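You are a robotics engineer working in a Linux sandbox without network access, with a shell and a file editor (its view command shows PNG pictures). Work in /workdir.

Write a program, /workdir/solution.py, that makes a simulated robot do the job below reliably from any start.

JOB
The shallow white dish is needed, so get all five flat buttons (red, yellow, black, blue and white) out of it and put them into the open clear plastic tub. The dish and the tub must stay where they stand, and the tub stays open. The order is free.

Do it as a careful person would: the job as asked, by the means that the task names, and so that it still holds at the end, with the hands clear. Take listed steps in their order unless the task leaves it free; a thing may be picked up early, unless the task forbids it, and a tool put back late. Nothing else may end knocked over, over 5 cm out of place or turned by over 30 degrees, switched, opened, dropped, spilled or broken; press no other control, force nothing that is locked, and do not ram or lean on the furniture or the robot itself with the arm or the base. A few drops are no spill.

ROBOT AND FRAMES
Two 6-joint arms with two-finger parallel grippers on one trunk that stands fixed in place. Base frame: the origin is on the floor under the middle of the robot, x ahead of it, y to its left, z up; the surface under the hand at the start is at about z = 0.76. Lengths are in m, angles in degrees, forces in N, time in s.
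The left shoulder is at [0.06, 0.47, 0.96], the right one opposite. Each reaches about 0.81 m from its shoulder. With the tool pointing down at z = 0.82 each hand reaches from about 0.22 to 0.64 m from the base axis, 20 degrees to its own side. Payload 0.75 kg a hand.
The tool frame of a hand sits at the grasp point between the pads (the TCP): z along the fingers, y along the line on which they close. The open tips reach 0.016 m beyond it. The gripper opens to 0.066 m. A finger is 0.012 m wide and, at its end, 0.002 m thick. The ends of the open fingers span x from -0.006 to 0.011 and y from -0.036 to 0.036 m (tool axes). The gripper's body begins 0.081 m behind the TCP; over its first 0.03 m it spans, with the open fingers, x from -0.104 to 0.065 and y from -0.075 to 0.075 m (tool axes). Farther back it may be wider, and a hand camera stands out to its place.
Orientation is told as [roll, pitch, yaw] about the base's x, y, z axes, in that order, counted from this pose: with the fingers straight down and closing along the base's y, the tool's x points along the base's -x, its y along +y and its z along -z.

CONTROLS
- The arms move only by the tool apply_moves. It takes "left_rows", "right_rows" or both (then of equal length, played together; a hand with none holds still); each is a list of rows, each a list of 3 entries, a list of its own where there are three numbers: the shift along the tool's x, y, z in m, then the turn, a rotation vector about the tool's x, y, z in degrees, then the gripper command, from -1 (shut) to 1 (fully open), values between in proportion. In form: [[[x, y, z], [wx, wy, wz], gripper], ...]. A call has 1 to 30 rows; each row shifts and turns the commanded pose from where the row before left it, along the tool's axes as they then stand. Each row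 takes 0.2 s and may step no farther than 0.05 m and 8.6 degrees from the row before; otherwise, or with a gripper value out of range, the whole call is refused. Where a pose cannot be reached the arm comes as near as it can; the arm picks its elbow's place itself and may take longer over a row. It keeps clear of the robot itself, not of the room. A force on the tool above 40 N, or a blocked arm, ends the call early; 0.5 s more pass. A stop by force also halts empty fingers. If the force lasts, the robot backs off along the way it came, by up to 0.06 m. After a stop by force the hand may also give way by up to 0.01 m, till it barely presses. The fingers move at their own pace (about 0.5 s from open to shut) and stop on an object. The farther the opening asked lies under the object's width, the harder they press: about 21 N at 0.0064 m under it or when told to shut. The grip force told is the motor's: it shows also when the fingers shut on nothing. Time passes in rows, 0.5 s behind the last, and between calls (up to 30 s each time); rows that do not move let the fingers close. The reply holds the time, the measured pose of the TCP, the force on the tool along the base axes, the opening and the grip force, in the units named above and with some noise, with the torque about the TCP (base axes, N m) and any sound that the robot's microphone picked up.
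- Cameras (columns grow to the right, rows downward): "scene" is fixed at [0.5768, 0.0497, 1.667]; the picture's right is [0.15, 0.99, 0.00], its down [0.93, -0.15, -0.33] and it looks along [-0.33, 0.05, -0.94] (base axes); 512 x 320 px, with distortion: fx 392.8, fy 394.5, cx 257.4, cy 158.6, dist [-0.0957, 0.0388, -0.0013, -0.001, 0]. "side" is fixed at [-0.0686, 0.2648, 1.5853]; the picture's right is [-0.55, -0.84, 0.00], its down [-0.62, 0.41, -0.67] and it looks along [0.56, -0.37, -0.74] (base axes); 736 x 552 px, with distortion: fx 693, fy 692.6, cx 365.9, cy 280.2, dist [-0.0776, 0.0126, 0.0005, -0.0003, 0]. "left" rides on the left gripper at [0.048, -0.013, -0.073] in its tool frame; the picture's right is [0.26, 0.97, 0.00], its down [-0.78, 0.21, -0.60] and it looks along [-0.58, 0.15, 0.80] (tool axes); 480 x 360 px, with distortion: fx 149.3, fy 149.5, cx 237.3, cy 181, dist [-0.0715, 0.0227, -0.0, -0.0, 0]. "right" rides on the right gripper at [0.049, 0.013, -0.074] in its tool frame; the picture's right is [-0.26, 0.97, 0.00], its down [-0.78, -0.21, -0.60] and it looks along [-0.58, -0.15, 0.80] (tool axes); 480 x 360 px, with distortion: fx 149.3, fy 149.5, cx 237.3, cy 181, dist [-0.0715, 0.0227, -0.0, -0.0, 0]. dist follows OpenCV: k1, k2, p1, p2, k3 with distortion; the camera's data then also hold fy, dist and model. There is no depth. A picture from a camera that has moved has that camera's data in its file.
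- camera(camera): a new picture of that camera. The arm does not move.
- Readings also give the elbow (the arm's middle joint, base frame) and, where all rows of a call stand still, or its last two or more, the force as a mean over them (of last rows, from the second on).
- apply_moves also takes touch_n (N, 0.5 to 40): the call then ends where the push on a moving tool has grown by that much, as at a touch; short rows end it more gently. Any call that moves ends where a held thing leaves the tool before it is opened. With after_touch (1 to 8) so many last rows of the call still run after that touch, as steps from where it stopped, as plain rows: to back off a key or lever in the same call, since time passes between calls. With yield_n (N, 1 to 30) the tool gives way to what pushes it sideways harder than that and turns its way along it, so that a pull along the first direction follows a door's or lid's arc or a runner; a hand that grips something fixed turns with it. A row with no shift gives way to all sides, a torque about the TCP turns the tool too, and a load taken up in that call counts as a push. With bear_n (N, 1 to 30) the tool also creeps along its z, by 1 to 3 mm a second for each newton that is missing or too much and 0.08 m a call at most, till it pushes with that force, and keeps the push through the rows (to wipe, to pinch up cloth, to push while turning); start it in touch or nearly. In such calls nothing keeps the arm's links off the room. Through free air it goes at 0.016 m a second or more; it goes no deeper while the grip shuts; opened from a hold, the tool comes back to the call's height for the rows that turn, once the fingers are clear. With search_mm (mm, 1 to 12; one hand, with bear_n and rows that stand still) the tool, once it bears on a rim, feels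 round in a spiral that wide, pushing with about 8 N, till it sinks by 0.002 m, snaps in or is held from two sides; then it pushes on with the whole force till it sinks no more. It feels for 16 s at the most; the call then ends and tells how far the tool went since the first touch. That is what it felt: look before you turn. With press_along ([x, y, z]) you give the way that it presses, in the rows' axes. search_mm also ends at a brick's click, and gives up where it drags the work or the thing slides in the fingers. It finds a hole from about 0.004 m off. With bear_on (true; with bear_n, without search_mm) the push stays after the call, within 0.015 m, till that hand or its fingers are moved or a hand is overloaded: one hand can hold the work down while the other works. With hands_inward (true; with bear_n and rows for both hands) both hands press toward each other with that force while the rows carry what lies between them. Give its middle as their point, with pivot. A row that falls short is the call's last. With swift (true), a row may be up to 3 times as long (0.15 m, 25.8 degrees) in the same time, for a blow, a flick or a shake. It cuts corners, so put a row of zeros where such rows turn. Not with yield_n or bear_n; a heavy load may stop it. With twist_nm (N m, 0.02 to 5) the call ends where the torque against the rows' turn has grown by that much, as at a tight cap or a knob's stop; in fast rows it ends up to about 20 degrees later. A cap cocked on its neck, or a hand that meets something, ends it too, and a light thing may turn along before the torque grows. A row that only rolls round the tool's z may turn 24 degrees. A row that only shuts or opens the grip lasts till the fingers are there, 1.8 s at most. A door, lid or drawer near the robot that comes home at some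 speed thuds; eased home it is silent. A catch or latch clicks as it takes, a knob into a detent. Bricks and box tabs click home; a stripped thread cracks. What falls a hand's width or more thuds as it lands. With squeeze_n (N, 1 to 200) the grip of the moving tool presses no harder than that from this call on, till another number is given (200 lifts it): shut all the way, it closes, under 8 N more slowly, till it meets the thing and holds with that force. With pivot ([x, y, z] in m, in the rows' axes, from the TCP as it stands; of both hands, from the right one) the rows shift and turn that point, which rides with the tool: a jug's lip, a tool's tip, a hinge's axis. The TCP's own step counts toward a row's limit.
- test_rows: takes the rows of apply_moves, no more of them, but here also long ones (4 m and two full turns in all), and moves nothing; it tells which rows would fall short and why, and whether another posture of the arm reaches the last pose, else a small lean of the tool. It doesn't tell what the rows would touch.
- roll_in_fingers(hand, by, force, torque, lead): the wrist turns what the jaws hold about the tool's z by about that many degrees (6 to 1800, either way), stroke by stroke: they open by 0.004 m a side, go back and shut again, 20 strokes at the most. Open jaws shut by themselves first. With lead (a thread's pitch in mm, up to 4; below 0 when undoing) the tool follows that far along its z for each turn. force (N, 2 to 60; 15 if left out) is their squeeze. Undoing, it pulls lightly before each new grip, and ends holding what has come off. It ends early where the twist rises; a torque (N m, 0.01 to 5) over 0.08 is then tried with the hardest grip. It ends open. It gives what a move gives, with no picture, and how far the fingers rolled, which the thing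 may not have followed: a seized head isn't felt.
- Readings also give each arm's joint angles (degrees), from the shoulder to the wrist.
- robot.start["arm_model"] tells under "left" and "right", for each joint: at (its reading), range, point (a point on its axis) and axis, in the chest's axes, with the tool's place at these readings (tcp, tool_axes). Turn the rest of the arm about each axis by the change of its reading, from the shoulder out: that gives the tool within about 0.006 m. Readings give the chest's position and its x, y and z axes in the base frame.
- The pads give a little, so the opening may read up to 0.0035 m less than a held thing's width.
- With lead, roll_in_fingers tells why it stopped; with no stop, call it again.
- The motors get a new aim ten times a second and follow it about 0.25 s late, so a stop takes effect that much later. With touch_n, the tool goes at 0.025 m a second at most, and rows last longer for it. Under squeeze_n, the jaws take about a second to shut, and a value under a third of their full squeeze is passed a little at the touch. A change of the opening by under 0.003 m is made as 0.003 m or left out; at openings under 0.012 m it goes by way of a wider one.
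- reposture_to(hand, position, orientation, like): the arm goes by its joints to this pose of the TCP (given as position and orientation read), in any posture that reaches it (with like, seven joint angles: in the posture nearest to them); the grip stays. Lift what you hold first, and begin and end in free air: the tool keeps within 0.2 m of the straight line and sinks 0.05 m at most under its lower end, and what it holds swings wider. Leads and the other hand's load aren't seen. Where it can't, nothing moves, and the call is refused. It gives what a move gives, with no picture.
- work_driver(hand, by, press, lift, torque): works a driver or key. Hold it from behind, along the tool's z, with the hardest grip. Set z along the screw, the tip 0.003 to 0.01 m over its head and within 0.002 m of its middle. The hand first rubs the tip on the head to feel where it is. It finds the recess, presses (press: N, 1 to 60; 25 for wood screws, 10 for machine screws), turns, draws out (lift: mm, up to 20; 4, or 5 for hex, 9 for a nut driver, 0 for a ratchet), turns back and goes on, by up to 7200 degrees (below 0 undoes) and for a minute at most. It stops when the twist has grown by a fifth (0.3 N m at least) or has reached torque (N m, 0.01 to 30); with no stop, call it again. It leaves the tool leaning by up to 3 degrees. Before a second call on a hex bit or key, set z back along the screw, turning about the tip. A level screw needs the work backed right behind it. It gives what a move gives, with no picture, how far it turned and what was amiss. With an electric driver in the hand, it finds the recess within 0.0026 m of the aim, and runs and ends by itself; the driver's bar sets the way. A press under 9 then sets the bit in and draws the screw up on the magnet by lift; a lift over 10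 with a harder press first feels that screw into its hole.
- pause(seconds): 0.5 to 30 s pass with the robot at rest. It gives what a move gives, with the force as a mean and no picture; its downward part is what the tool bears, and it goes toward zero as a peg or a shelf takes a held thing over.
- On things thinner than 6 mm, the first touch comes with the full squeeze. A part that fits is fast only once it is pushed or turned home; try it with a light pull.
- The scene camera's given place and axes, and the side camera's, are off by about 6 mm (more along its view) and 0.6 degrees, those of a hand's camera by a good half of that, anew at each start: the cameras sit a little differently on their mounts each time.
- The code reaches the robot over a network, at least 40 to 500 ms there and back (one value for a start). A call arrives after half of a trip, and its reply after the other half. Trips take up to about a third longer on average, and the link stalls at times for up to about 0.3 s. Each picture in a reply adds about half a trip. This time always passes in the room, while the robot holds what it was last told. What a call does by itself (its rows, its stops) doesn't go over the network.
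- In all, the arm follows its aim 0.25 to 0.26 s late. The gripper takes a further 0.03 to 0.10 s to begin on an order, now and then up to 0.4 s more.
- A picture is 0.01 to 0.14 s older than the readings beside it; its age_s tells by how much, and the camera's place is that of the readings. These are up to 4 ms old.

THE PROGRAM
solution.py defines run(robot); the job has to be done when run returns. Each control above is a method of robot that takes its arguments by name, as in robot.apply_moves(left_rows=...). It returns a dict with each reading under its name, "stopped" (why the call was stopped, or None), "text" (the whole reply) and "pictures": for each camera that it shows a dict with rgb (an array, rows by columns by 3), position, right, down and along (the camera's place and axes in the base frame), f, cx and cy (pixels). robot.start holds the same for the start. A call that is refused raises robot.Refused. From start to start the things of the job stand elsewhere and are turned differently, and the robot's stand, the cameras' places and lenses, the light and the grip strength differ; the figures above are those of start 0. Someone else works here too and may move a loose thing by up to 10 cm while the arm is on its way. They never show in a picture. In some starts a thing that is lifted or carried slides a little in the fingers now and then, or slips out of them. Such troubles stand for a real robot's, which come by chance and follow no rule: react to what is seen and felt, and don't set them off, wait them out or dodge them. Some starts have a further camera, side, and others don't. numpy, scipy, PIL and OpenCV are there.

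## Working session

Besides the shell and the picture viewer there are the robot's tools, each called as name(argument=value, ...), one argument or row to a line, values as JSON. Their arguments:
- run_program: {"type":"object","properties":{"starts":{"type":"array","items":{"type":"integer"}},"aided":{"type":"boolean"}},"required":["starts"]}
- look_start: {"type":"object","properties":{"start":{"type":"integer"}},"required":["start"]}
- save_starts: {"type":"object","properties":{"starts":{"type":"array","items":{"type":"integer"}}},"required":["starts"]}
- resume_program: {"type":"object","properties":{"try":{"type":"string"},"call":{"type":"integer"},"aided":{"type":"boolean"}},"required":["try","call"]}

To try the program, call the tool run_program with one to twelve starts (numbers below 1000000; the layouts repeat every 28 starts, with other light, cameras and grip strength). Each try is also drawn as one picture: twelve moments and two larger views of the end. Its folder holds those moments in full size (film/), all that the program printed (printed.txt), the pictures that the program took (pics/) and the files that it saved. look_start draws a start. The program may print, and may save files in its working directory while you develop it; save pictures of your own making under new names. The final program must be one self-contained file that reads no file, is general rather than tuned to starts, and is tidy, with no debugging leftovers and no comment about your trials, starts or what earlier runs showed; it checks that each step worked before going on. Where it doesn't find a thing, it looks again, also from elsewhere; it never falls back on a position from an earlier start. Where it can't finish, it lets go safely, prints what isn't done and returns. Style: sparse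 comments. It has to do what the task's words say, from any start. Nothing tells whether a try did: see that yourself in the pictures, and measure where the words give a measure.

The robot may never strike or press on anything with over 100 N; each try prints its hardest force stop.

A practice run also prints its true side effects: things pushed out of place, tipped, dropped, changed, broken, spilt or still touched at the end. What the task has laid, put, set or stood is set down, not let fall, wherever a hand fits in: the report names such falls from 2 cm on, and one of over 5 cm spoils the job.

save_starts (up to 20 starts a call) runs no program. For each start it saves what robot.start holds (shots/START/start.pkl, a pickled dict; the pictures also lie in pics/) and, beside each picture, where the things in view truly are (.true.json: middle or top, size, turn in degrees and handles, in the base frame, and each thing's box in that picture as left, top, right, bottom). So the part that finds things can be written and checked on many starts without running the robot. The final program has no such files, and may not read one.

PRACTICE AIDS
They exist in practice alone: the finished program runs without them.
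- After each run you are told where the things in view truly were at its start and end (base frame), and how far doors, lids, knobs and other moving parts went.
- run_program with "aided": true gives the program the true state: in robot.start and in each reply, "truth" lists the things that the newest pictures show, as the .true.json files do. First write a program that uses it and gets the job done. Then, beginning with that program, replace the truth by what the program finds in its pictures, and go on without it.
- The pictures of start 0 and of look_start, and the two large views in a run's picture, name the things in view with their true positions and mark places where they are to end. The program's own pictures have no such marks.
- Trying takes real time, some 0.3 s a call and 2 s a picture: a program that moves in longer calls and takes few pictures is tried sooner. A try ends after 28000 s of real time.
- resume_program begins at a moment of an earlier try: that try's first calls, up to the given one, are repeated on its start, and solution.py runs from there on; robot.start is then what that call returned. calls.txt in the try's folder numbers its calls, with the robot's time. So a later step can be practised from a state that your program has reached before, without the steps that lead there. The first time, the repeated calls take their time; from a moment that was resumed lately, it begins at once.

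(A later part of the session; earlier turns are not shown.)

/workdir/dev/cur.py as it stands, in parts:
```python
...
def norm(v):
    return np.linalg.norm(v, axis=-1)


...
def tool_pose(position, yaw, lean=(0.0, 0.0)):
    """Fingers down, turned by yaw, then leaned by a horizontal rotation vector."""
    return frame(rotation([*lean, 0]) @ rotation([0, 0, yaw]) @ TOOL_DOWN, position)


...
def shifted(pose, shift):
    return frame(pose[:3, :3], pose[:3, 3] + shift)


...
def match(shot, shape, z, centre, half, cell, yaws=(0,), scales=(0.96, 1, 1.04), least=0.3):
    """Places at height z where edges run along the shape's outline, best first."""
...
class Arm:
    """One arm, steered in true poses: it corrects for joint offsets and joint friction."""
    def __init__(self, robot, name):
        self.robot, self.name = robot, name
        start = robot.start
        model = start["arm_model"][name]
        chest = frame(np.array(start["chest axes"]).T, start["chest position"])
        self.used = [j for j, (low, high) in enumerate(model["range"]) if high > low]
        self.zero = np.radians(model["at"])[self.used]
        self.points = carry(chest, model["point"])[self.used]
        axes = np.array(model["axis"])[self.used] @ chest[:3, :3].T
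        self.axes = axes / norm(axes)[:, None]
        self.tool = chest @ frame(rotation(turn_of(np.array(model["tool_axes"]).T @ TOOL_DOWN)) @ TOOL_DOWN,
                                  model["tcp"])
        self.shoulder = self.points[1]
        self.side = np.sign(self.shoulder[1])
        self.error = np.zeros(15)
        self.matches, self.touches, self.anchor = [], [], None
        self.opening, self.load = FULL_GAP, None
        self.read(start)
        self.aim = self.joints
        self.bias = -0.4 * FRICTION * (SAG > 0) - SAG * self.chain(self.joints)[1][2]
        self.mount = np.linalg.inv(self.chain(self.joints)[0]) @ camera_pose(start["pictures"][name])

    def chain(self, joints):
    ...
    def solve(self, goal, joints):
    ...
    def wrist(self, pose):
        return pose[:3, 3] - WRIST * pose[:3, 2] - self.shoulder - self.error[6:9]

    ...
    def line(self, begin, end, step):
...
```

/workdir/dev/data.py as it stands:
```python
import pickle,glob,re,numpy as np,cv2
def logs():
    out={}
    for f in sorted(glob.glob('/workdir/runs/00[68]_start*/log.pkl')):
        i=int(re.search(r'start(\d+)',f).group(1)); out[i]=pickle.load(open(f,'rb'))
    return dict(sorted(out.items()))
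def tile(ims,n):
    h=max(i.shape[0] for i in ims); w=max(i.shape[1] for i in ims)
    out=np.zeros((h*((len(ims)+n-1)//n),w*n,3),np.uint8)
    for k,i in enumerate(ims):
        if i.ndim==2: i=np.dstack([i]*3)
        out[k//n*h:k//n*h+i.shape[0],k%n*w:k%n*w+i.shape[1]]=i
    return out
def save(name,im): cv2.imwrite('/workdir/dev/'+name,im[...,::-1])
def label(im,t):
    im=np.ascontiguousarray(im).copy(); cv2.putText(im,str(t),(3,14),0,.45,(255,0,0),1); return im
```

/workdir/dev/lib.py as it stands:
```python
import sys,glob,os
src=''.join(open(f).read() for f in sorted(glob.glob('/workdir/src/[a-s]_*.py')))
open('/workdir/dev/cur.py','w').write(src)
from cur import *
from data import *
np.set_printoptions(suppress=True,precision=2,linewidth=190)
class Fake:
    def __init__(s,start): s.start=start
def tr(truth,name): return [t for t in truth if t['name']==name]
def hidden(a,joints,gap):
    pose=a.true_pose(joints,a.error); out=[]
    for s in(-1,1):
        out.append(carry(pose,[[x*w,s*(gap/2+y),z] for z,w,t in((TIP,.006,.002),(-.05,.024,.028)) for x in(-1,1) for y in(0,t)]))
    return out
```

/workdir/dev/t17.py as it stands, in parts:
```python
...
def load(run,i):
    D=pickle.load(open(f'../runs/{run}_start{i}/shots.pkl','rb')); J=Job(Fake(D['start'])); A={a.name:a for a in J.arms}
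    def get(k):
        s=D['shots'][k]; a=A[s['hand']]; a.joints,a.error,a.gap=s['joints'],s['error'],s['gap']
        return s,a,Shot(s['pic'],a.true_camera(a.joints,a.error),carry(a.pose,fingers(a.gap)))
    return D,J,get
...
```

View /workdir/dev/v.png

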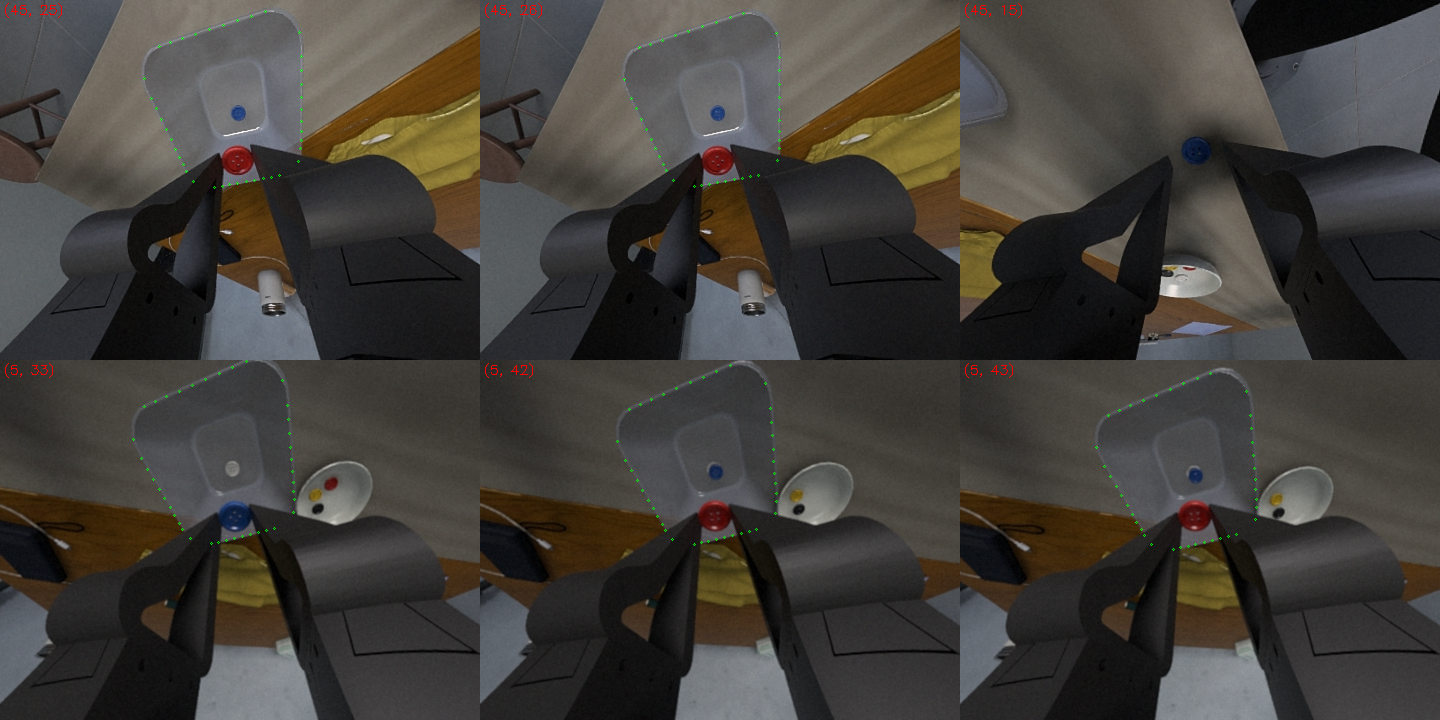

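```bash
cd /workdir; for s in 14 9 12; do echo "#### $s"; grep '====' runs/013_start$s/log.txt | sed -e 's/np.float64//; s/==== //; s/ tub \[.*holds//; s/ F \[.*//; s/array//' | cut -c1-110 | uniq -f2 | head -$([ $s = 14 ] && echo 22 || echo 62); done
```

```text
#### 14
[0 c0] TRUE plastic tub [416.0, -81.0, 818.0] 164.0 0
[0 c0] TRUE button dish [430.0, 150.0, 772.0] -90.0 0
[5 c4] search lying [('yellow', [437.6, 119.4]), ('red', [415.4, 136.0]), ('blue', [423.1, 161.9]), ('black', 
[26 c14] calibrate left ('blue', (0.0)) -> True False
[48 c29] touch_down True lean 0 gap 28 at [0.4, 0.6, 1.0]
[51 c31] pick left ('blue',) -> True True
[65 c40] touch_down True lean 5 gap 20 at [2.4, 0.9, 2.1]
[68 c43] set_down left (([0.306, 0.018]),) -> None False
[87 c51] TRUE plastic tub [418.0, -20.0, 818.0] 163.0 0
[97 c57] calibrate right ('blue', (0.0)) -> False False
[127 c76] pick left ('blue',) -> False False
[161 c91] calibrate right ('blue', (0.45464871341284085)) -> True False
[187 c108] touch_down True lean 20 gap 36 at [0.4, -0.9, 0.9]
[190 c110] pick right ('blue',) -> True True
[202 c116] deliver right () -> None False
[229 c134] touch_down True lean 0 gap 32 at [-0.1, 1.6, -0.0]
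[233 c136] pick left ('red',) -> True True
[240 c138] TRUE button dish [431.0, 152.0, 772.0] -91.0 0
[247 c142] deliver left () -> None False
[277 c158] touch_down True lean 0 gap 32 at [0.5, 0.5, 1.1]
[280 c160] pick left ('white',) -> True True
[286 c162] TRUE button dish [433.0, 151.0, 772.0] -91.0 0
#### 9
[0 c0] TRUE plastic tub [442.0, -102.0, 818.0] -52.0 0
[0 c0] TRUE button dish [430.0, 50.0, 772.0] -90.0 0
[6 c4] search lying [('yellow', [427.6, 30.9]), ('red', [404.9, 46.7]), ('black', [449.0, 46.9]), ('blue', [41
[28 c14] calibrate left ('blue', (0.0)) -> True False
[51 c30] touch_down True lean 0 gap 28 at [0.5, 0.5, 3.2]
[54 c32] pick left ('blue',) -> True True
[71 c42] touch_down True lean 0 gap 20 at [1.9, -0.3, 0.7]
[74 c45] set_down left (([0.298, 0.   ]),) -> None False
[103 c59] calibrate right ('blue', (0.0)) -> True False
[127 c77] touch_down True lean 0 gap 36 at [0.1, -1.5, -0.2]
[130 c79] pick right ('blue',) -> True True
[140 c85] deliver right () -> None False
[151 c89] dismiss white
[151 c89] pick left ('white',) -> False False
[154 c93] search lying [('yellow', [428.5, 31.3]), ('red', [406.3, 47.0]), ('black', [448.9, 47.1]), ('white',
[180 c108] touch_down True lean 5 gap 27 at [1.2, -2.5, 1.6]
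[183 c110] pick left ('red',) -> True True
[187 c111] set_down left (([0.296, 0.   ]),) -> None False
[191 c114] search lying [('yellow', [428.2, 30.8]), ('black', [449.2, 46.7]), ('white', [440.7, 72.4]), ('red'
[213 c127] touch_down True lean 15 gap 28 at [-0.6, 0.3, -2.5]
[216 c129] pick left ('yellow',) -> True True
[232 c138] touch_down True lean 0 gap 20 at [-0.7, -0.1, -0.7]
[235 c141] TRUE button dish [433.0, 47.0, 772.0] -90.0 0
[235 c141] set_down left (([0.296, 0.   ]),) -> None False
[261 c157] touch_down True lean 0 gap 36 at [-1.5, -0.7, -0.2]
[264 c159] pick right ('yellow',) -> True True
[275 c165] deliver right () -> None False
[300 c179] touch_down True lean 15 gap 30 at [-0.2, -0.8, 0.4]
[303 c181] pick left ('black',) -> True True
[308 c182] set_down left (([0.296, 0.   ]),) -> None False
[312 c185] search lying [('white', [444.1, 71.2]), ('red', [435.0, 51.9]), ('black', [326.1, 18.6])] done ['bl
[322 c189] dismiss black
[322 c189] pick right ('black',) -> False False
[326 c192] search lying [('white', [444.2, 71.2]), ('red', [435.1, 51.9]), ('black', [276.4, -50.3])] done ['b
[351 c209] touch_down True lean 0 gap 36 at [-5.9, -0.4, 1.4]
[354 c211] pick right ('black',) -> True True
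[365 c217] deliver right () -> None False
[390 c232] touch_down True lean 10 gap 36 at [-0.6, 1.4, -1.7]
[393 c234] pick left ('red',) -> True True
[401 c235] set_down left (([0.296, 0.   ]),) -> None False
[406 c238] search lying [('white', [449.8, 65.6]), ('red', [314.8, -7.2])] done ['black', 'blue', 'yellow']
[413 c240] TRUE button dish [439.0, 42.0, 772.0] -90.0 0
[432 c256] pick right ('red',) -> False False
[605 c350] touch_down True lean 0 gap 36 at [0.7, 2.4, -0.8]
[609 c352] pick left ('red',) -> True True
[622 c359] touch_down True lean 0 gap 20 at [-1.2, 1.7, -0.2]
[625 c362] set_down left (([0.296, 0.056]),) -> None False
[650 c375] touch_down True lean 0 gap 36 at [0.1, 1.4, -0.4]
[653 c377] pick left ('red',) -> True True
[669 c387] touch_down True lean 0 gap 20 at [-1.2, 2.1, -0.5]
[673 c390] set_down left (([ 0.296, -0.01 ]),) -> None False
[706 c408] touch_down True lean 0 gap 36 at [-0.7, 0.4, -0.5]
[709 c410] pick left ('red',) -> True True
[721 c417] touch_down True lean 0 gap 20 at [-0.4, 0.3, 0.0]
[724 c420] set_down left (([0.296, 0.054]),) -> None False
[760 c441] touch_down True lean 0 gap 36 at [-1.1, 0.6, 0.1]
[763 c443] pick left ('red',) -> True True
[776 c451] touch_down True lean 0 gap 20 at [-0.0, -0.0, -0.4]
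[780 c454] set_down left (([ 0.296, -0.014]),) -> None False
[808 c469] touch_down True lean 0 gap 36 at [-0.5, 1.6, 1.3]
[811 c471] pick left ('red',) -> True True
[825 c480] touch_down True lean 0 gap 20 at [1.1, -2.1, 1.1]
#### 12
[0 c0] TRUE plastic tub [325.0, -90.0, 818.0] 141.0 0
[0 c0] TRUE button dish [380.0, 100.0, 772.0] -90.0 0
[5 c4] search lying [('white', [392.7, 116.8]), ('red', [359.4, 91.1]), ('yellow', [382.4, 75.3]), ('blue', [3
[27 c14] calibrate left ('red', (0.0)) -> True False
[53 c32] touch_down True lean 0 gap 28 at [1.0, -0.3, -1.2]
[56 c34] pick left ('red',) -> True True
[62 c36] TRUE button dish [382.0, 100.0, 772.0] -90.0 0
[70 c40] deliver left () -> None False
[109 c61] pick left ('yellow',) -> False False
[132 c69] dismiss white
[132 c69] pick left ('white',) -> False False
[138 c73] search lying [('yellow', [383.6, 75.0]), ('blue', [370.3, 117.2]), ('black', [407.9, 92.2]), ('white
[145 c75] dismiss white
[145 c75] calibrate right ('white', (0.0)) -> False False
[154 c81] search lying [('yellow', [383.3, 75.5]), ('blue', [368.4, 118.8]), ('black', [407.8, 91.9]), ('white
[186 c99] pick left ('blue',) -> False False
[214 c111] calibrate right ('yellow', (0.0)) -> True False
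[238 c126] touch_down False lean 15 gap 36 at [4.6, 12.3, 22.4]
[238 c126] pick right ('yellow',) -> False False
[285 c149] touch_down True lean 0 gap 28 at [1.1, 1.8, 2.7]
[288 c151] pick left ('black',) -> False False
[324 c168] touch_down True lean 0 gap 36 at [-1.1, 1.8, -0.2]
[327 c170] pick left ('yellow',) -> True True
[340 c173] TRUE button dish [380.0, 101.0, 772.0] -91.0 0
[347 c177] TRUE plastic tub [327.0, -93.0, 818.0] 141.0 0
[347 c177] deliver left () -> None False
[370 c186] dismiss white
[370 c186] pick left ('white',) -> False False
[374 c188] TRUE button dish [380.0, 104.0, 772.0] -90.0 0
[379 c192] search lying [('blue', [367.4, 120.1]), ('black', [403.0, 99.7]), ('white', [386.6, 119.5])] done [
[408 c205] touch_down True lean 0 gap 33 at [0.9, 2.5, 0.2]
[412 c207] pick left ('black',) -> False False
[415 c209] TRUE button dish [385.0, 107.0, 772.0] -88.0 0
[421 c211] dismiss blue
[421 c211] pick left ('blue',) -> False False
[543 c267] search lying [('black', [382.1, 88.7]), ('white', [384.3, 122.5])] done ['red', 'yellow']
[581 c294] touch_down True lean 20 gap 36 at [0.0, 3.6, 1.4]
[584 c296] pick right ('black',) -> False False
[602 c304] TRUE button dish [383.0, 112.0, 772.0] -90.0 0
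[602 c304] dismiss white
[602 c304] pick left ('white',) -> False False
[612 c310] search lying [('black', [379.4, 95.3]), ('blue', [363.6, 127.3]), ('white', [384.3, 126.2])] done [
[659 c331] touch_down True lean 0 gap 36 at [-0.3, 3.1, -0.4]
[662 c333] pick left ('black',) -> False False
[666 c335] TRUE button dish [389.0, 114.0, 772.0] -90.0 0
[712 c356] touch_down True lean 0 gap 28 at [1.2, 1.4, -0.7]
[715 c358] pick left ('black',) -> False False
[719 c360] TRUE button dish [395.0, 111.0, 772.0] -93.0 0
[759 c379] touch_down True lean 5 gap 28 at [2.5, 0.3, -0.4]
[762 c381] pick left ('white',) -> True True
[775 c384] TRUE button dish [396.0, 115.0, 772.0] -94.0 0
[782 c388] TRUE plastic tub [329.0, -96.0, 818.0] 141.0 0
[782 c388] deliver left () -> None False
[829 c409] pick left ('blue',) -> False False
[878 c428] touch_down True lean 0 gap 28 at [0.2, 2.8, -0.4]
[882 c430] pick left ('blue',) -> True True
[891 c432] TRUE button dish [395.0, 119.0, 772.0] -97.0 0
[898 c436] TRUE plastic tub [330.0, -98.0, 818.0] 141.0 0
[898 c436] deliver left () -> None False
[942 c465] touch_down True lean 25 gap 28 at [-0.7, 6.9, 6.5]
[945 c467] pick right ('black',) -> False False
[992 c487] pick left ('black',) -> False False
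```

```bash
cd /workdir; f(){ awk -v a=$2 -v b=$3 '{c=$2; gsub(/[c\]]/,"",c); if(c+0>=a && c+0<=b) print}' runs/013_start$1/log.txt | sed -e 's/np.float64//; s/ F \[.*//; s/ tub \[.*holds//; s/\.[0-9]\([],]\)/\1/g'| cut -c1-170; }; f 12 41 69; echo; f 9 239 256
```

```text
[79 c42] move l to [280, 400, 1000] yaw 0 lean 0 err [-1, -0, -3] rot [0, 0, 0] gap 29.2
[79 c43] survey True dish [382, 98] tub [326, -91] 0.79 cpu 10 wall 150
[87 c44] move l to [382, 78, 927] yaw -112 lean 10 err [-0, 0, -12] rot [1, 0, 0] gap 36.3
[87 c45] shot 9
[87 c45] look white[395, 116]0.73 blue[369, 117]0.94 yellow[383, 75]0.96 black[405, 90]0.98
[89 c46] move l to [383, 76, 825] yaw -112 lean 10 err [0, 4, -10] rot [1, 0, 0] gap 36.3
[89 c47] shot 10
[89 c47] calibrate l n31 j [-0, 0, -0, 2, -2, 0] s [-2, 1, 0, -2, -0, 2] [-0, -0, 0] rms 0.36
[89 c47] look white[396, 115]0.67 blue[368, 116]0.88 yellow[382, 74]0.93 black[405, 90]0.96
[92 c48] move l to [383, 75, 793] yaw -112 lean 10 err [0, 3, -9] rot [1, 0, -0] gap 31.4
[92 c49] shot 11
[92 c49] calibrate l n34 j [0, 0, -0, 2, -2, 0] s [-2, 1, 0, -2, 0, 2] [-0, -0, 0] rms 0.42
[92 c49] look white[396, 116]0.69 yellow[382, 74]0.91 blue[369, 117]0.91
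[95 c50] move l to [383, 76, 793] yaw -112 lean 10 err [1, 5, -10] rot [1, 0, -0] gap 31.4
[95 c51] shot 12
[95 c51] calibrate l n38 j [-0, 0, 0, 2, -2, 0] s [-3, 1, 0, -2, 0, 2] [-0, -0, 0] rms 0.58
[95 c51] look white[396, 115]0.72 blue[369, 115]0.90 yellow[382, 74]0.91 black[407, 92]0.91
[98 c52] move l to [383, 76, 793] yaw -112 lean 10 err [0, 3, -9] rot [1, 0, -0] gap 31.4
[98 c53] shot 13
[98 c53] calibrate l n42 j [-0, 0, 0, 2, -2, 0] s [-3, 1, 0, -2, 0, 2] [-0, -0, 0] rms 0.56
[98 c53] look white[396, 116]0.69 blue[369, 116]0.90 yellow[383, 74]0.91 black[407, 92]0.92
[101 c54] move l to [383, 76, 793] yaw -112 lean 10 err [0, 3, -8] rot [1, 0, -0] gap 31.4
[101 c55] shot 14
[101 c55] calibrate l n46 j [-0, 0, 0, 2, -2, 0] s [-2, 1, 0, -2, 0, 2] [-0, -0, 0] rms 0.55
[101 c55] look white[396, 115]0.70 blue[369, 116]0.89 yellow[382, 75]0.92 black[406, 92]0.93
[103 c56] move l to [383, 76, 793] yaw -112 lean 10 err [0, 2, -7] rot [0, 0, -0] gap 31.4
[103 c57] shot 15
[103 c57] calibrate l n50 j [-0, 0, 0, 2, -2, 0] s [-2, 1, 0, -2, 0, 2] [-0, -0, 0] rms 0.53
[103 c57] look white[396, 115]0.68 blue[369, 116]0.90 yellow[382, 74]0.90 black[407, 92]0.95
[106 c58] move l to [383, 76, 793] yaw -112 lean 10 err [-0, 2, -6] rot [1, 0, -0] gap 31.4
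[106 c59] shot 16
[106 c59] calibrate l n53 j [-0, 0, 0, 2, -2, 0] s [-2, 1, 0, -2, 0, 2] [-0, -0, 0] rms 0.53
[106 c59] look white[441, 90]0.77 yellow[382, 74]0.91 blue[368, 116]0.91 black[406, 92]0.95
[109 c60] move l to [383, 76, 793] yaw -112 lean 10 err [0, 2, -5] rot [0, 0, -0] gap 31.4
[109 c61] shot 17
[109 c61] calibrate l n57 j [-0, 0, 0, 2, -2, 0] s [-2, 1, 0, -2, 0, 2] [-0, -0, 0] rms 0.51
[109 c61] look white[441, 91]0.79 blue[368, 116]0.91 yellow[382, 74]0.93 black[407, 92]0.96
[109 c61] pick ==== left ('yellow',) -> False False
[115 c62] move l to [280, 400, 1000] yaw 0 lean 0 err [-0, -1, -3] rot [0, 0, -0] gap 31.4
[115 c63] survey True dish [382, 98] tub [326, -91] 0.78 cpu 22 wall 222
[122 c64] move l to [441, 91, 927] yaw -98 lean 0 err [0, 0, -12] rot [1, 0, 0] gap 36.3
[122 c65] shot 18
[122 c65] calibrate l n59 j [-0, 0, -0, 2, -2, 0] s [-2, 1, 0, -2, 0, 2] [-0, -0, 0] rms 0.51
[122 c65] look white[396, 115]0.76 yellow[383, 75]0.94 black[407, 92]0.98
[128 c66] move l to [396, 115, 825] yaw -38 lean 0 err [-0, 3, -11] rot [1, 0, 0] gap 28.1
[128 c67] shot 19
[128 c67] calibrate l n61 j [-0, 0, -0, 2, -2, 0] s [-2, 1, -0, -1, -0, 1] [-0, -0, 0] rms 0.51
[128 c67] look white[396, 116]0.67 blue[369, 117]0.96
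[132 c68] move l to [396, 116, 793] yaw -38 lean 0 err [-0, 2, -9] rot [1, 0, -0] gap 28.1
[132 c69] shot 20
[132 c69] calibrate l n62 j [-0, 0, -0, 2, -2, 0] s [-2, 1, -0, -1, -0, 1] [-0, -0, 0] rms 0.51
[132 c69] look blue[370, 117]0.90
[132 c69] dismiss ==== white
[132 c69] pick ==== left ('white',) -> False False

[413 c239] move r to [314, -7, 927] yaw 120 lean 0 err [-0, 0, -4] rot [-0, 1, -0] gap 36.3
[413 c240] ==== TRUE button dish [439, 42, 772] -90.0 0
[413 c240] shot 47
[413 c240] look red[309, -5]0.91
[416 c241] move r to [309, -5, 821] yaw 120 lean 0 err [-3, 1, -4] rot [-0, 1, -0] gap 36.3
[416 c242] shot 48
[416 c242] calibrate r n14 j [-0, -0, -0, 4, -1, 0] s [1, -8, 0, -2, -0, 1] [-0, -0, 0] rms 0.29
[416 c242] look red[309, -6]0.97
[419 c243] move r to [309, -6, 789] yaw 120 lean 0 err [-3, 2, -2] rot [-0, 1, -0] gap 36.3
[419 c244] shot 49
[419 c244] calibrate r n15 j [-0, -0, -0, 4, -1, 0] s [2, -8, 0, -2, -0, 2] [-0, -0, 0] rms 0.30
[419 c244] look red[309, -6]0.94
[421 c245] move r to [309, -6, 789] yaw 120 lean 0 err [-3, 0, -4] rot [-0, 1, -0] gap 36.3
[421 c246] shot 50
[421 c246] calibrate r n16 j [-0, -0, -0, 4, -1, 0] s [2, -8, 0, -2, -0, 2] [-0, -0, 0] rms 0.31
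[421 c246] look red[309, -6]0.94
[423 c247] move r to [309, -6, 789] yaw 120 lean 0 err [-3, 0, -3] rot [-0, 1, -0] gap 36.3
[423 c248] shot 51
[423 c248] calibrate r n17 j [-0, -0, -0, 4, -1, 0] s [2, -8, 0, -2, -0, 2] [-0, -0, 0] rms 0.32
[423 c248] look red[309, -6]0.93
[425 c249] move r to [309, -6, 789] yaw 120 lean 0 err [-3, -0, -3] rot [-0, 1, -0] gap 36.3
[425 c250] shot 52
[425 c250] calibrate r n18 j [-0, -0, -0, 4, -1, 0] s [2, -8, 0, -2, -0, 2] [-0, -0, 0] rms 0.31
[425 c250] look red[309, -6]0.94
[427 c251] move r to [309, -6, 789] yaw 120 lean 0 err [-1, 3, 1] rot [0, 0, -0] gap 36.3
[427 c252] shot 53
[427 c252] calibrate r n19 j [-0, -0, -0, 4, -1, 0] s [2, -8, 0, -2, -0, 2] [-0, -0, 0] rms 0.31
[427 c252] look red[309, -6]0.95
[430 c253] move r to [309, -6, 789] yaw 120 lean 0 err [-2, 1, -1] rot [0, 1, -0] gap 36.3
[430 c254] shot 54
[430 c254] calibrate r n20 j [-0, -0, -0, 4, -1, 0] s [2, -8, 0, -2, -0, 2] [-0, -0, 0] rms 0.30
[430 c254] look red[309, -6]0.95
[432 c255] move r to [309, -6, 789] yaw 120 lean 0 err [-2, 1, -1] rot [0, 1, -0] gap 36.3
[432 c256] shot 55
[432 c256] calibrate r n21 j [-0, -0, -0, 4, -1, 0] s [2, -8, 0, -2, -0, 2] [-0, -0, 0] rms 0.30
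[432 c256] look red[309, -6]0.95
[432 c256] pick ==== right ('red',) -> False False
```

```bash
cd /workdir; f(){ awk -v a=$2 -v b=$3 '{c=$2; gsub(/[c\]]/,"",c); if(c+0>=a && c+0<=b) print}' runs/013_start$1/log.txt | grep -v 'shot\|calibrate [lr] \|look' | sed -e 's/np.float64//; s/ tub \[.*holds//'| cut -c1-170; }; f 12 1 44; sed -n 34,43p runs/013_start12/calls.txt | cut -c1-200
```

```text
[3 c1] move r to [280.0, -400.0, 1000.0] yaw 0 lean 0 err [-1.3, 2.1, 1.2] rot [0.9, 0.2, 0.1] gap 65.9 F [11.2, 4.9, 5.0]  
[5 c2] move l to [280.0, 400.0, 1000.0] yaw 0 lean 0 err [-0.8, 0.3, 3.1] rot [-0.7, -0.2, -0.1] gap 65.9 F [12.3, -5.3, 5.2]  
[5 c3] survey True dish [379.9, 98.1] tub [326.6, -91.1] 0.79 cpu 2 wall 11
[5 c4] search ==== lying [('white', [392.7, 116.8]), ('red', [359.4, 91.1]), ('yellow', [382.4, 75.3]), ('blue', [367.6, 117.4]), ('black', [403.3, 91.4])] done []
[12 c5] move l to [379.9, 98.1, 927.0] yaw -49 lean 0 err [-0.7, 0.3, 0.8] rot [-0.2, -0.1, 0.1] gap 31.1 F [-14.9, 16.6, -5.2]  
[16 c7] move l to [402.6, 117.6, 927.0] yaw -109 lean 0 err [0.2, 0.5, 1.3] rot [0.2, 0.2, -0.1] gap 31.1 F [-7.1, 5.9, 1.0]  
[20 c9] move l to [357.2, 78.5, 927.0] yaw 10 lean 0 err [-0.2, 0.0, 0.7] rot [-0.1, -0.0, -0.1] gap 31.1 F [-6.1, 9.8, -1.8]  
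[24 c11] move l to [379.9, 98.1, 927.0] yaw -49 lean 0 err [-0.1, 0.6, -1.6] rot [0.2, 0.1, -0.0] gap 31.1 F [15.9, -18.5, 0.7]  
[27 c13] move l to [280.0, 400.0, 1000.0] yaw 0 lean 0 err [-0.7, -0.7, 1.5] rot [-0.5, -0.1, 0.1] gap 31.1 F [12.7, -5.7, 4.1]  
[27 c14] survey True dish [379.9, 98.1] tub [326.6, -91.1] 0.8 cpu 5 wall 49
[27 c14] calibrate ==== left ('red', (0.0)) -> True False
[32 c15] move l to [358.4, 90.9, 927.0] yaw -67 lean 0 err [0.7, -1.6, 1.2] rot [0.0, 0.0, -0.0] gap 28.1 F [-13.1, 17.0, -3.1]  
[36 c17] move l to [358.4, 90.8, 825.0] yaw -67 lean 0 err [0.9, -1.0, 2.6] rot [-0.0, 0.1, 0.1] gap 28.1 F [3.1, -3.7, 6.0]  
[39 c19] move l to [358.9, 90.8, 793.0] yaw -67 lean 0 err [1.0, -0.9, 2.7] rot [-0.2, -0.2, 0.1] gap 28.1 F [2.9, -3.9, 4.4]  
[41 c21] move l to [359.0, 90.7, 789.0] yaw -67 lean 0 err [1.4, -1.0, 2.1] rot [-0.2, -0.1, 0.3] gap 28.1 F [-0.4, 0.6, 4.4]  
[42 c22] move l to [359.0, 90.7, 789.0] yaw -67 lean 0 err [0.2, -1.1, 1.0] rot [0.1, -0.3, -0.1] gap 28.1 F [1.3, -0.2, 4.2]  
[44 c23] move l to [359.0, 90.7, 789.0] yaw -67 lean 0 err [0.9, -0.2, 0.7] rot [0.0, -0.1, -0.0] gap 28.1 F [1.3, -1.5, 6.0]  
[45 c24] move l to [359.9, 90.5, 784.5] yaw -68 lean 0 err [0.1, 0.4, 1.9] rot [-0.0, 0.1, 0.0] gap 28.1 F [2.0, -1.5, 5.7]  
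[46 c25] play 1 z [359.9, 90.6, 785.6]
[47 c26] play 1 z [360.1, 90.5, 784.1]
[48 c27] play 1 z [360.2, 90.6, 782.6]
[49 c28] play 1 z [360.2, 90.4, 781.1]
[50 c29] play 1 z [359.8, 90.9, 779.1]
[51 c30] play 1 z [359.9, 90.8, 779.0]
[52 c31] play 1 z [360.0, 90.7, 779.0]
[53 c32] play 1 z [360.0, 90.5, 778.8]
[53 c32] touch_down ==== True lean 0 gap 28 at [1.0, -0.3, -1.2] F [-0.8, 2.0, -1.2]
[54 c33] grip l gap 20.4 at [359.9, 90.2, 779.1] 32.9 F [-0.6, -0.5, -1.1] {} 
[56 c34] move l to [359.9, 90.2, 825.0] yaw -67 lean 0 err [0.5, -0.2, -0.8] rot [0.2, 0.1, 0.0] gap 20.4 F [-2.0, 1.9, -9.2]  
[56 c34] pick ==== left ('red',) -> True True
[62 c35] move l to [320.5, -86.0, 927.0] yaw 141 lean 15 err [-0.9, -0.4, 3.5] rot [0.0, -0.3, 0.2] gap 20.4 F [-14.3, 32.5, -7.4]  
[62 c36] ==== TRUE button dish [382.0, 100.0, 772.0] -90.0 0
[66 c37] move l to [323.6, -91.3, 811.2] yaw 140 lean 10 err [2.0, -0.6, 4.0] rot [-0.3, -0.4, 0.1] gap 20.4 F [-14.8, 30.1, 1.8]  
[68 c38] grip l gap 29.2 at [325.7, -91.4, 815.6] 0.1 F [-6.7, 14.7, -0.3] {} 
[70 c39] move l to [325.7, -91.4, 927.0] yaw 140 lean 11 err [0.4, 2.1, -0.6] rot [-4.9, -2.5, -0.2] gap 29.2 F [16.9, -35.3, 3.1]  
[70 c40] deliver ==== left () -> None False
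[79 c42] move l to [280.0, 400.0, 1000.0] yaw 0 lean 0 err [-1.3, -0.5, -3.7] rot [0.6, 0.3, 0.2] gap 29.2 F [13.4, -5.3, 2.1]  
[79 c43] survey True dish [382.1, 98.4] tub [326.7, -91.1] 0.79 cpu 10 wall 150
[87 c44] move l to [382.5, 78.2, 927.0] yaw -112 lean 10 err [-0.7, 0.9, -12.7] rot [1.3, 0.4, 0.1] gap 36.3 F [-14.7, 17.2, -2.2]  
34 56.0 s apply_moves
35 62.5 s apply_moves
36 62.9 s camera
37 66.0 s apply_moves
38 67.9 s apply_moves
39 70.1 s apply_moves
40 70.9 s camera
41 78.1 s apply_moves
42 79.2 s apply_moves
43 79.6 s camera
```

```bash
cd /workdir/dev; cat > /tmp/a.py <<'E'
from lib import *
D=pickle.load(open('../runs/012_start0/log.pkl','rb'))
print(D['log'][5]['text'])
import collections,re
C=collections.Counter()
for f in glob.glob('../runs/012_*/log.pkl'):
    for e in pickle.load(open(f,'rb'))['log']:
        for l in e['text'].split('\n'): C[re.sub(r'[-\d.]+','#',l)[:150]]+=1
for k,v in C.items(): print(v,k)
print(D['start']['arm_model']['left']['range'])
a=Arm(Fake(D['start']),'left')
for r in(.55,.57,.58,.587,.589,.595):
    P=tool_pose(a.shoulder+[r,0,-.2],0); q=a.solve(P,a.joints); print(r,np.degrees(q),norm(a.wrist(a.chain(q)[0])))
E
PYTHONPATH=. python /tmp/a.py; cd ..; grep -h ' move ' runs/013_*/log.txt | sed -E 's/.*F \[(.*), (.*), (.*)\].*/\1 \2 \3/' | awk '{printf "%d\n", sqrt($1*$1+$2*$2+$3*$3)/4}' | sort -n | uniq -c | awk '{printf "%d:%d ", $2*4,$1}'
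```

```text
0:8 4:404 8:367 12:289 16:143 20:124 24:96 28:81 32:69 36:15 Traceback (most recent call last):
  File "/tmp/a.py", line 1, in <module>
    from lib import *
  File "/workdir/dev/lib.py", line 4, in <module>
    from cur import *
  File "/tmp/cur.py", line 6, in <module>
    import cv2
ModuleNotFoundError: No module named 'cv2'
```

```bash
cd /workdir/dev; rm /tmp/cur.py; mv /tmp/a.py a.py; python a.py
```

```text
time: 11.1
left_position: [0.2794, 0.3998, 1.003]
left_orientation: [-0.8, -1.4, 0.2]
left_force: [7.6, -3.5, 2.4]
left_ft_torque: [0.15, 0.24, -0.02]
left_finger_gap: 0.03
left_grasp_force: 0.1
left_joint angles: [17.4, -24.5, 0.0, 125.1, 0.4, 77.9, 17.5]
left_elbow: [-0.007, 0.491, 1.258]
right_position: [0.3244, -0.1485, 0.9398]
right_orientation: [1.0, -0.1, -17.9]
right_force: [-5.9, -9.6, -2.1]
right_ft_torque: [0.33, -0.15, 0.01]
right_finger_gap: 0.03
right_grasp_force: 0.2
right_joint angles: [50.4, 13.8, 0.0, 95.2, 0.3, 70.1, 68.2]
right_elbow: [0.142, -0.3701, 1.2371]
right joints allow a turn about the tool's z of: [100.0, -240.0]
chest position: [-0.0001, -0.0, 0.9599]
chest axes: [[1.0, 0.0, 0.0], [0.0, 1.0, 0.0], [0.0, 0.0, 1.0]]
688 time: #
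688 left_position: [#, #, #]
688 left_orientation: [#, #, #]
688 left_force: [#, #, #]
688 left_ft_torque: [#, #, #]
688 left_finger_gap: #
688 left_grasp_force: #
688 left_joint angles: [#, #, #, #, #, #, #]
688 left_elbow: [#, #, #]
688 right_position: [#, #, #]
688 right_orientation: [#, #, #]
688 right_force: [#, #, #]
688 right_ft_torque: [#, #, #]
688 right_finger_gap: #
688 right_grasp_force: #
688 right_joint angles: [#, #, #, #, #, #, #]
688 right_elbow: [#, #, #]
344 right joints allow a turn about the tool's z of: [#, #]
688 chest position: [#, #, #]
688 chest axes: [[#, #, #], [#, #, #], [#, #, #]]
344 left joints allow a turn about the tool's z of: [#, #]
64 left_mean force: [#, #, #]
64 right_mean force: [#, #, #]
[[-175.0, 175.0], [-104.0, 70.0], [0.0, 0.0], [2.0, 178.0], [-175.0, 175.0], [-105.0, 126.0], [-175.0, 175.0]]
0.55 [ 0.01 54.25 60.82  0.   64.97 -0.04] 0.5499915453899727
0.57 [ 0.01 59.19 50.84  0.   70.02 -0.04] 0.5699993722882251
0.58 [ 0.01 62.17 44.82  0.   73.06 -0.04] 0.5799978196671933
0.587 [ 0.01 64.6  39.89  0.   75.55 -0.04] 0.5869851275229505
0.589 [ 0.01 65.38 38.33  0.   76.34 -0.04] 0.5889766479031401
0.595 [ 0.01 68.05 32.93  0.   79.06 -0.04] 0.5949979417020838
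```

```bash
cd /workdir/dev; cat > t18.py <<'E'
import re,sys,glob,numpy as np
def moves(f):
    out=[]
    for l in open(f):
        m=re.match(r'\[(\d+) c(\d+)\] move (.) to (\[.*?\]) yaw (\S+) lean (\S+) err (\[.*?\]) rot (\[.*?\]) gap (\S+) F (\[.*?\])(.*)',l)
        if m: out.append(dict(c=int(m[2]),h=m[3],to=np.array(eval(m[4])),yaw=float(m[5]),lean=float(m[6]),err=np.array(eval(m[7])),rot=np.array(eval(m[8])),F=np.array(eval(m[10])),stop=m[11].strip()))
    return out
if __name__=='__main__':
  for f in sorted(glob.glob(f'../runs/{sys.argv[1]}_*/log.txt')):
    M=moves(f)
    for h in 'lr':
        H=[m for m in M if m['h']==h and 812<m['to'][2]<826 and m['lean']<6]
        L=[m for m in M if m['h']==h and m['to'][2]<795]
        if L: print(f.split('/')[2],h,' '.join(f"{m['err'][2]:.0f}" for m in H[:30]),'| low rms',np.sqrt(np.mean([m['err']**2 for m in L],0)).round(1),'Fmax',round(max(np.linalg.norm(m['F']) for m in M if m['h']==h)))
E
python t18.py 013
```

```text
013_start0 l 2 1 3 1 2 1 3 1 3 1 | low rms [0.6 0.9 2.1] Fmax 37
013_start10 l 2 -1 0 -0 2 0 0 -2 4 -1 -1 -1 3 -1 0 -1 5 4 -2 0 -1 | low rms [1.2 1.3 2.7] Fmax 39
013_start10 r 3 0 2 1 1 1 2 1 1 -0 | low rms [0.9 0.8 2.2] Fmax 28
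013_start11 l 1 0 1 2 2 0 | low rms [0.9 0.5 1.8] Fmax 31
013_start12 l 3 -1 -11 -11 -11 -13 -12 -15 -11 -12 -10 -12 -8 -12 -11 -10 -12 -11 -9 -10 -12 -12 -10 | low rms [0.9 3.  8.1] Fmax 39
013_start12 r  | low rms [0.9 2.3 4.8] Fmax 39
013_start14 l 2 2 1 0 2 3 1 1 2 2 2 | low rms [1.  1.  1.2] Fmax 35
013_start14 r  | low rms [0.9 0.9 1.7] Fmax 32
013_start20 l 3 1 4 1 3 1 5 1 4 2 1 | low rms [0.7 0.7 2.9] Fmax 36
013_start21 l 3 3 0 1 2 0 -0 2 0 2 1 2 -1 -0 1 3 1 2 -0 -0 1 1 0 | low rms [1.2 1.  1.5] Fmax 37
013_start21 r 5 -1 4 1 2 0 2 -3 | low rms [0.8 0.9 2.9] Fmax 35
013_start27 l 3 -2 -1 -1 2 -2 -1 -1 2 -1 -2 -2 2 -2 -0 -1 2 -3 -2 -2 | low rms [0.9 0.8 1.3] Fmax 33
013_start27 r 3 -1 3 -2 2 -2 2 -1 2 -1 | low rms [0.4 1.  2. ] Fmax 37
013_start4 l 2 1 1 1 3 0 2 -1 2 2 | low rms [0.8 0.8 1.8] Fmax 36
013_start45 l 2 2 -1 1 2 0 2 -0 | low rms [0.6 1.1 1.7] Fmax 20
013_start45 r 2 -2 2 -2 -2 | low rms [0.9 1.4 1.5] Fmax 30
013_start5 l 3 -2 -1 -0 3 1 1 0 2 -2 -1 -1 | low rms [0.6 1.  1.9] Fmax 37
013_start5 r 1 2 4 2 -2 2 -2 1 -1 -0 | low rms [1.2 0.9 1.9] Fmax 35
013_start9 l 1 1 0 -0 2 0 1 -4 -4 -4 -4 -3 -5 -4 -4 -3 -2 -3 -4 -3 -3 -1 -3 -4 -3 -4 -4 -2 -2 -3 | low rms [0.9 1.1 2.6] Fmax 32
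013_start9 r 1 1 2 -0 1 -3 -2 -2 -4 -4 -3 -5 -2 -2 | low rms [3.1 1.4 3.3] Fmax 36
```

```bash
cd /workdir/dev; cat > a.py <<'E'
from t17 import *
D,J,get=load('013',12)
for k,s in enumerate(D['shots'][:11]): print(k,s['n'],np.degrees(s['joints']))
s,a,shot=get(8); P=a.pose; q=a.joints
for p in a.line(P,tool_pose([.28,.4,1.0],0),.04)[::3]:
    q=a.solve(shifted(p,-a.error[6:9]),q+a.error[:6])-a.error[:6]; print(np.degrees(q))
D,J,get=load('013',9)
for k,s in enumerate(D['shots']):
    if 115<s['n']<128 or 192<s['n']<210: print(k,s['n'],s['hand'],np.degrees(s['joints']))
E
python a.py; cd ..; f(){ awk -v a=$2 -v b=$3 '{c=$2; gsub(/[c\]]/,"",c); if(c+0>=a && c+0<=b) print}' runs/013_start$1/log.txt | grep -v 'shot\|calibrate [lr] \|look' | sed -e 's/np.float64//; s/ tub \[.*holds//'| cut -c1-150; }; f 9 115 130;  f 9 186 211
```

```text
0 6 [49.31 28.67 74.18  0.11 77.03 -0.01]
1 8 [ 45.72  28.87  73.78  -0.    77.56 -63.23]
2 10 [52.68 29.25 73.29  0.09 77.36 62.72]
3 12 [49.33 29.06 73.98 -0.1  77.21  0.02]
4 16 [ 52.42  28.12  74.83  -2.96  79.5  -14.86]
5 18 [ 51.75  35.06  83.59  -2.2   63.69 -15.79]
6 20 [ 51.54  38.32  84.42  -1.99  59.51 -16.44]
7 36 [  64.68   47.88   40.88   -2.36   78.57 -155.07]
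8 40 [  64.29   48.38   40.92   -2.38   76.83 -156.11]
9 45 [ 47.08  30.93  73.45   6.79  75.36 -68.01]
10 47 [ 46.78  38.95  79.57   7.65  61.91 -70.58]
[  63.7    43.8    48.85   -2.21   74.01 -149.38]
[  61.75   33.24   65.97   -1.69   69.1  -129.45]
[  59.46   24.65   78.64   -1.19   66.69 -109.9 ]
[ 56.77  16.96  88.96  -0.73  65.76 -90.77]
[ 53.57   9.79  97.65  -0.36  65.96 -72.12]
[ 49.71   2.98 105.03  -0.11  67.11 -54.04]
[ 45.05  -3.51 111.24  -0.03  69.13 -36.69]
[ 39.36  -9.61 116.31  -0.17  71.87 -20.26]
[ 32.44 -15.17 120.22  -0.58  75.16  -4.98]
[ 24.11 -19.9  122.93  -1.32  78.67   8.94]
23 116 left [44.37 49.46 39.21 15.36 89.08 96.96]
24 118 left [44.47 52.46 53.   16.01 72.76 92.6 ]
25 120 left [44.52 54.98 54.29 16.37 69.07 91.51]
37 194 right [62.9  27.93 76.6  -3.89 78.17 -5.79]
38 196 right [63.95 36.05 84.14 -3.95 62.5  -4.95]
39 198 right [63.95 39.46 84.91 -3.92 58.32 -4.89]
40 200 right [63.88 39.44 85.05 -3.94 58.16 -4.65]
41 202 right [63.83 39.39 85.03 -3.94 58.18 -4.7 ]
[198 c115] move l to [429.6, 32.7, 927.0] yaw 53 lean 15 err [0.3, -1.5, -3.2] rot [0.3, 0.3, -0.1] gap 27.9 F [-22.0, 23.0, -5.9]  
[201 c117] move l to [427.9, 31.7, 826.0] yaw 53 lean 15 err [-0.5, 0.7, -3.3] rot [0.2, 0.2, -0.1] gap 27.9 F [5.5, -4.5, 4.3]  
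[204 c119] move l to [428.3, 32.2, 794.0] yaw 53 lean 15 err [-1.3, 0.1, -2.8] rot [0.2, 0.3, -0.1] gap 27.9 F [4.5, -4.1, 4.5]  
[206 c121] move l to [428.0, 32.7, 790.0] yaw 53 lean 15 err [-2.1, -0.4, -2.2] rot [0.2, 0.2, 0.0] gap 27.9 F [14.8, -13.9, -5.2]  
[207 c122] move l to [428.0, 32.7, 790.0] yaw 53 lean 15 err [-1.3, 0.4, -2.1] rot [0.3, 0.1, -0.1] gap 27.9 F [1.1, -1.7, -5.5]  
[208 c123] move l to [428.0, 32.7, 790.0] yaw 53 lean 15 err [0.1, -0.5, -1.4] rot [0.0, -0.3, -0.2] gap 27.9 F [8.9, -9.8, -6.2]  
[210 c124] move l to [428.2, 32.2, 783.5] yaw 52 lean 15 err [-0.8, 0.8, -4.4] rot [0.1, 0.3, 0.0] gap 27.9 F [-7.5, 6.5, 2.9]  
[211 c125] play 1 z [427.3, 33.2, 778.6]
[212 c126] play 1 z [427.3, 33.1, 778.6]
[213 c127] play 1 z [427.4, 33.0, 778.5]
[213 c127] touch_down ==== True lean 15 gap 28 at [-0.6, 0.3, -2.5] F [16.5, -14.9, 1.8]
[214 c128] grip l gap 20.5 at [427.4, 32.8, 778.5] 23.8 F [14.4, -14.2, 1.4] {} 
[216 c129] move l to [427.4, 32.8, 825.0] yaw 53 lean 15 err [-0.6, 0.1, -3.9] rot [0.5, 0.4, -0.2] gap 20.5 F [-3.4, 2.8, -7.6]  
[216 c129] pick ==== left ('yellow',) -> True True
[223 c130] move l to [296.0, 0.0, 825.0] yaw -83 lean 0 err [-0.6, 2.1, -3.8] rot [0.7, 0.3, 0.1] gap 20.3 F [9.8, -17.8, -4.1]  
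[319 c186] move r to [326.1, 18.6, 927.0] yaw 45 lean 0 err [-1.1, -0.4, -1.4] rot [0.1, 0.7, -0.1] gap 36.5 F [-16.1, -31.7, -7.5]  
[322 c188] move r to [321.4, 21.3, 821.0] yaw 45 lean 0 err [-2.0, 2.1, -1.6] rot [-0.1, 1.1, -0.0] gap 36.5 F [3.7, 7.6, 5.6]  
[322 c189] dismiss ==== black
[322 c189] pick ==== right ('black',) -> False False
[326 c190] move r to [280.0, -400.0, 1000.0] yaw 0 lean 0 err [0.0, 1.4, -4.0] rot [0.6, 1.0, -0.1] gap 36.5 F [12.1, 6.0, 1.2]  
[326 c191] survey True dish [430.0, 50.9] tub [441.8, -100.3] 0.67 cpu 48 wall 643
[326 c192] search ==== lying [('white', [444.2, 71.2]), ('red', [435.1, 51.9]), ('black', [276.4, -50.3])] done ['blue', 'yellow']
[333 c193] move r to [276.4, -50.3, 927.0] yaw 68 lean 0 err [-0.1, -1.1, -2.9] rot [-0.1, 1.0, 0.2] gap 36.5 F [-9.0, -18.5, -3.3]  
[336 c195] move r to [272.4, -48.1, 821.0] yaw 68 lean 0 err [-3.1, 0.7, -1.6] rot [-0.2, 0.9, 0.2] gap 36.5 F [3.1, 4.8, 6.5]  
[338 c197] move r to [272.3, -48.2, 789.0] yaw 68 lean 0 err [-3.0, 1.3, -2.5] rot [-0.2, 0.9, 0.1] gap 36.5 F [0.2, 5.3, 5.0]  
[340 c199] move r to [272.3, -48.2, 789.0] yaw 68 lean 0 err [-2.6, 1.0, -3.1] rot [-0.2, 0.8, -0.1] gap 36.5 F [2.9, 7.6, -7.3]  
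[342 c201] move r to [272.4, -48.4, 789.0] yaw 68 lean 0 err [-2.0, 1.1, -2.7] rot [-0.2, 0.8, -0.2] gap 36.5 F [3.8, 10.0, -6.9]  
[344 c203] move r to [272.1, -48.3, 785.0] yaw 68 lean 0 err [-1.4, 1.5, 1.9] rot [0.1, 0.7, -0.2] gap 36.5 F [5.0, 11.4, -3.2]  
[345 c204] move r to [272.1, -48.3, 785.0] yaw 68 lean 0 err [-1.4, 1.6, 1.9] rot [0.1, 0.7, -0.2] gap 36.5 F [7.2, 15.0, -4.2]  
[346 c205] move r to [272.1, -48.3, 785.0] yaw 68 lean 0 err [-1.6, 1.5, 1.9] rot [0.1, 0.7, -0.2] gap 36.5 F [7.5, 13.6, -4.2]  
[348 c206] move r to [270.5, -46.9, 778.5] yaw 67 lean 1 err [-2.5, -2.2, -2.1] rot [-0.9, 0.4, 0.2] gap 36.5 F [-2.8, -8.6, 8.8]  
[349 c207] play 1 z [268.1, -49.2, 776.3]
[350 c208] play 1 z [268.1, -49.1, 776.3]
[351 c209] play 1 z [266.2, -48.7, 777.4]
[351 c209] touch_down ==== True lean 0 gap 36 at [-5.9, -0.4, 1.4] F [-6.8, -15.5, 1.4]
[353 c210] grip r gap 20.5 at [265.2, -48.0, 777.7] 24.1 F [-2.8, -6.1, 1.5] {} 
[354 c211] move r to [265.2, -48.0, 825.0] yaw 68 lean 2 err [-0.6, 1.2, -4.1] rot [-0.5, 0.6, 0.1] gap 20.5 F [-1.7, -3.5, -8.9]  
[354 c211] pick ==== right ('black',) -> True True
```

```bash
cd /workdir/dev; cat > a.py <<'E'
from t18 import *
R=[]
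for f in sorted(glob.glob('../runs/013_*/log.txt')):
    for m in moves(f):
        sh=np.array([60,470 if m['h']=='l' else -470,960]); l=np.radians(m['lean']); d=m['to']-sh
        r=np.hypot(np.linalg.norm(d[:2])-200*np.sin(l),d[2]+200*np.cos(l)); R.append((r,np.linalg.norm(m['F']),m['to'][2]))
R=np.array(R)
for a in range(480,600,10):
    s=R[(R[:,0]>=a)&(R[:,0]<a+10)]
    if len(s): print(a,len(s),np.percentile(s[:,1],[50,90,100]).round(0))
E
python a.py; grep -h 'move.*[a-z]\{4\}.*F \[.*\] *[a-zA-Z]' ../runs/013_*/log.txt | cut -c1-220 | head; grep -B12 'c186\] move' ../runs/013_start9/log.txt | head -1;  grep 'move r' ../runs/013_start9/log.txt | awk '{c=$2; gsub(/[c\]]/,"",c); if(c+0>=157 && c+0<=186) print}' | cut -c1-150
```

```text
480 70 [ 8. 20. 23.]
490 48 [ 9. 20. 23.]
500 116 [10. 22. 24.]
510 151 [10. 23. 26.]
520 155 [ 9. 22. 28.]
530 133 [ 9. 25. 27.]
540 53 [10. 26. 32.]
550 65 [15. 28. 30.]
560 85 [10. 29. 33.]
570 114 [14. 32. 35.]
580 85 [30. 35. 39.]
590 73 [31. 35. 37.]
[187 c111] move l to [296.0, 0.0, 825.0] yaw -83 lean 0 err [69.1, 24.7, 0.6] rot [-1.7, -2.2, 36.8] gap 0.0 F [-5.1, 8.0, -1.6]  stopped in row 5 (left hand): the held thing left the tool; the commanded pose is now the 
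[308 c182] move l to [296.0, 0.0, 825.0] yaw -83 lean 0 err [-0.7, 2.1, -4.3] rot [0.4, 0.2, -0.1] gap 0.0 F [-2.3, 5.6, -1.5]  stopped in row 9 (left hand): the held thing left the tool; the commanded pose is now the me
[401 c235] move l to [296.0, 0.0, 825.0] yaw -83 lean 0 err [-1.3, 1.1, -3.6] rot [0.5, 0.2, -0.0] gap 0.0 F [-3.5, 6.6, -1.2]  stopped in row 21 (left hand): the held thing left the tool; the commanded pose is now the m
[863 c500] move l to [298.0, -22.0, 825.0] yaw -75 lean 0 err [-2.0, 2.3, -2.9] rot [0.3, 0.2, -0.0] gap 0.0 F [-1.4, 5.9, -0.8]  stopped in row 5 (left hand): the held thing left the tool; the commanded pose is now the 
[298 c178] play 1 z [452.8, 44.2, 780.7]
[264 c159] move r to [286.6, 6.5, 825.0] yaw 67 lean 0 err [-1.2, -1.2, -3.4] rot [-0.3, 0.3, 0.2] gap 20.3 F [-1.5, -2.6, -7.6]  
[268 c160] move r to [454.6, -89.7, 927.0] yaw 39 lean 0 err [-3.3, -1.0, -0.9] rot [0.0, 0.5, 0.2] gap 20.3 F [-23.1, -22.9, -5.5]  
[271 c162] move r to [451.3, -85.6, 801.0] yaw 40 lean 0 err [-2.0, 2.5, 2.3] rot [0.4, 0.3, 0.3] gap 20.3 F [7.8, 8.5, 8.5]  
[275 c164] move r to [449.7, -83.4, 927.0] yaw 40 lean 0 err [-1.6, -0.4, -3.5] rot [-0.4, 0.5, 0.3] gap 29.5 F [-2.4, -3.1, -8.9]  
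[279 c166] move r to [280.0, -400.0, 1000.0] yaw 0 lean 0 err [-0.2, 1.0, 0.9] rot [0.6, 0.4, 0.3] gap 29.5 F [11.3, 5.8, 2.9]  
[319 c186] move r to [326.1, 18.6, 927.0] yaw 45 lean 0 err [-1.1, -0.4, -1.4] rot [0.1, 0.7, -0.1] gap 36.5 F [-16.1, -31.7, -7.5]  
```

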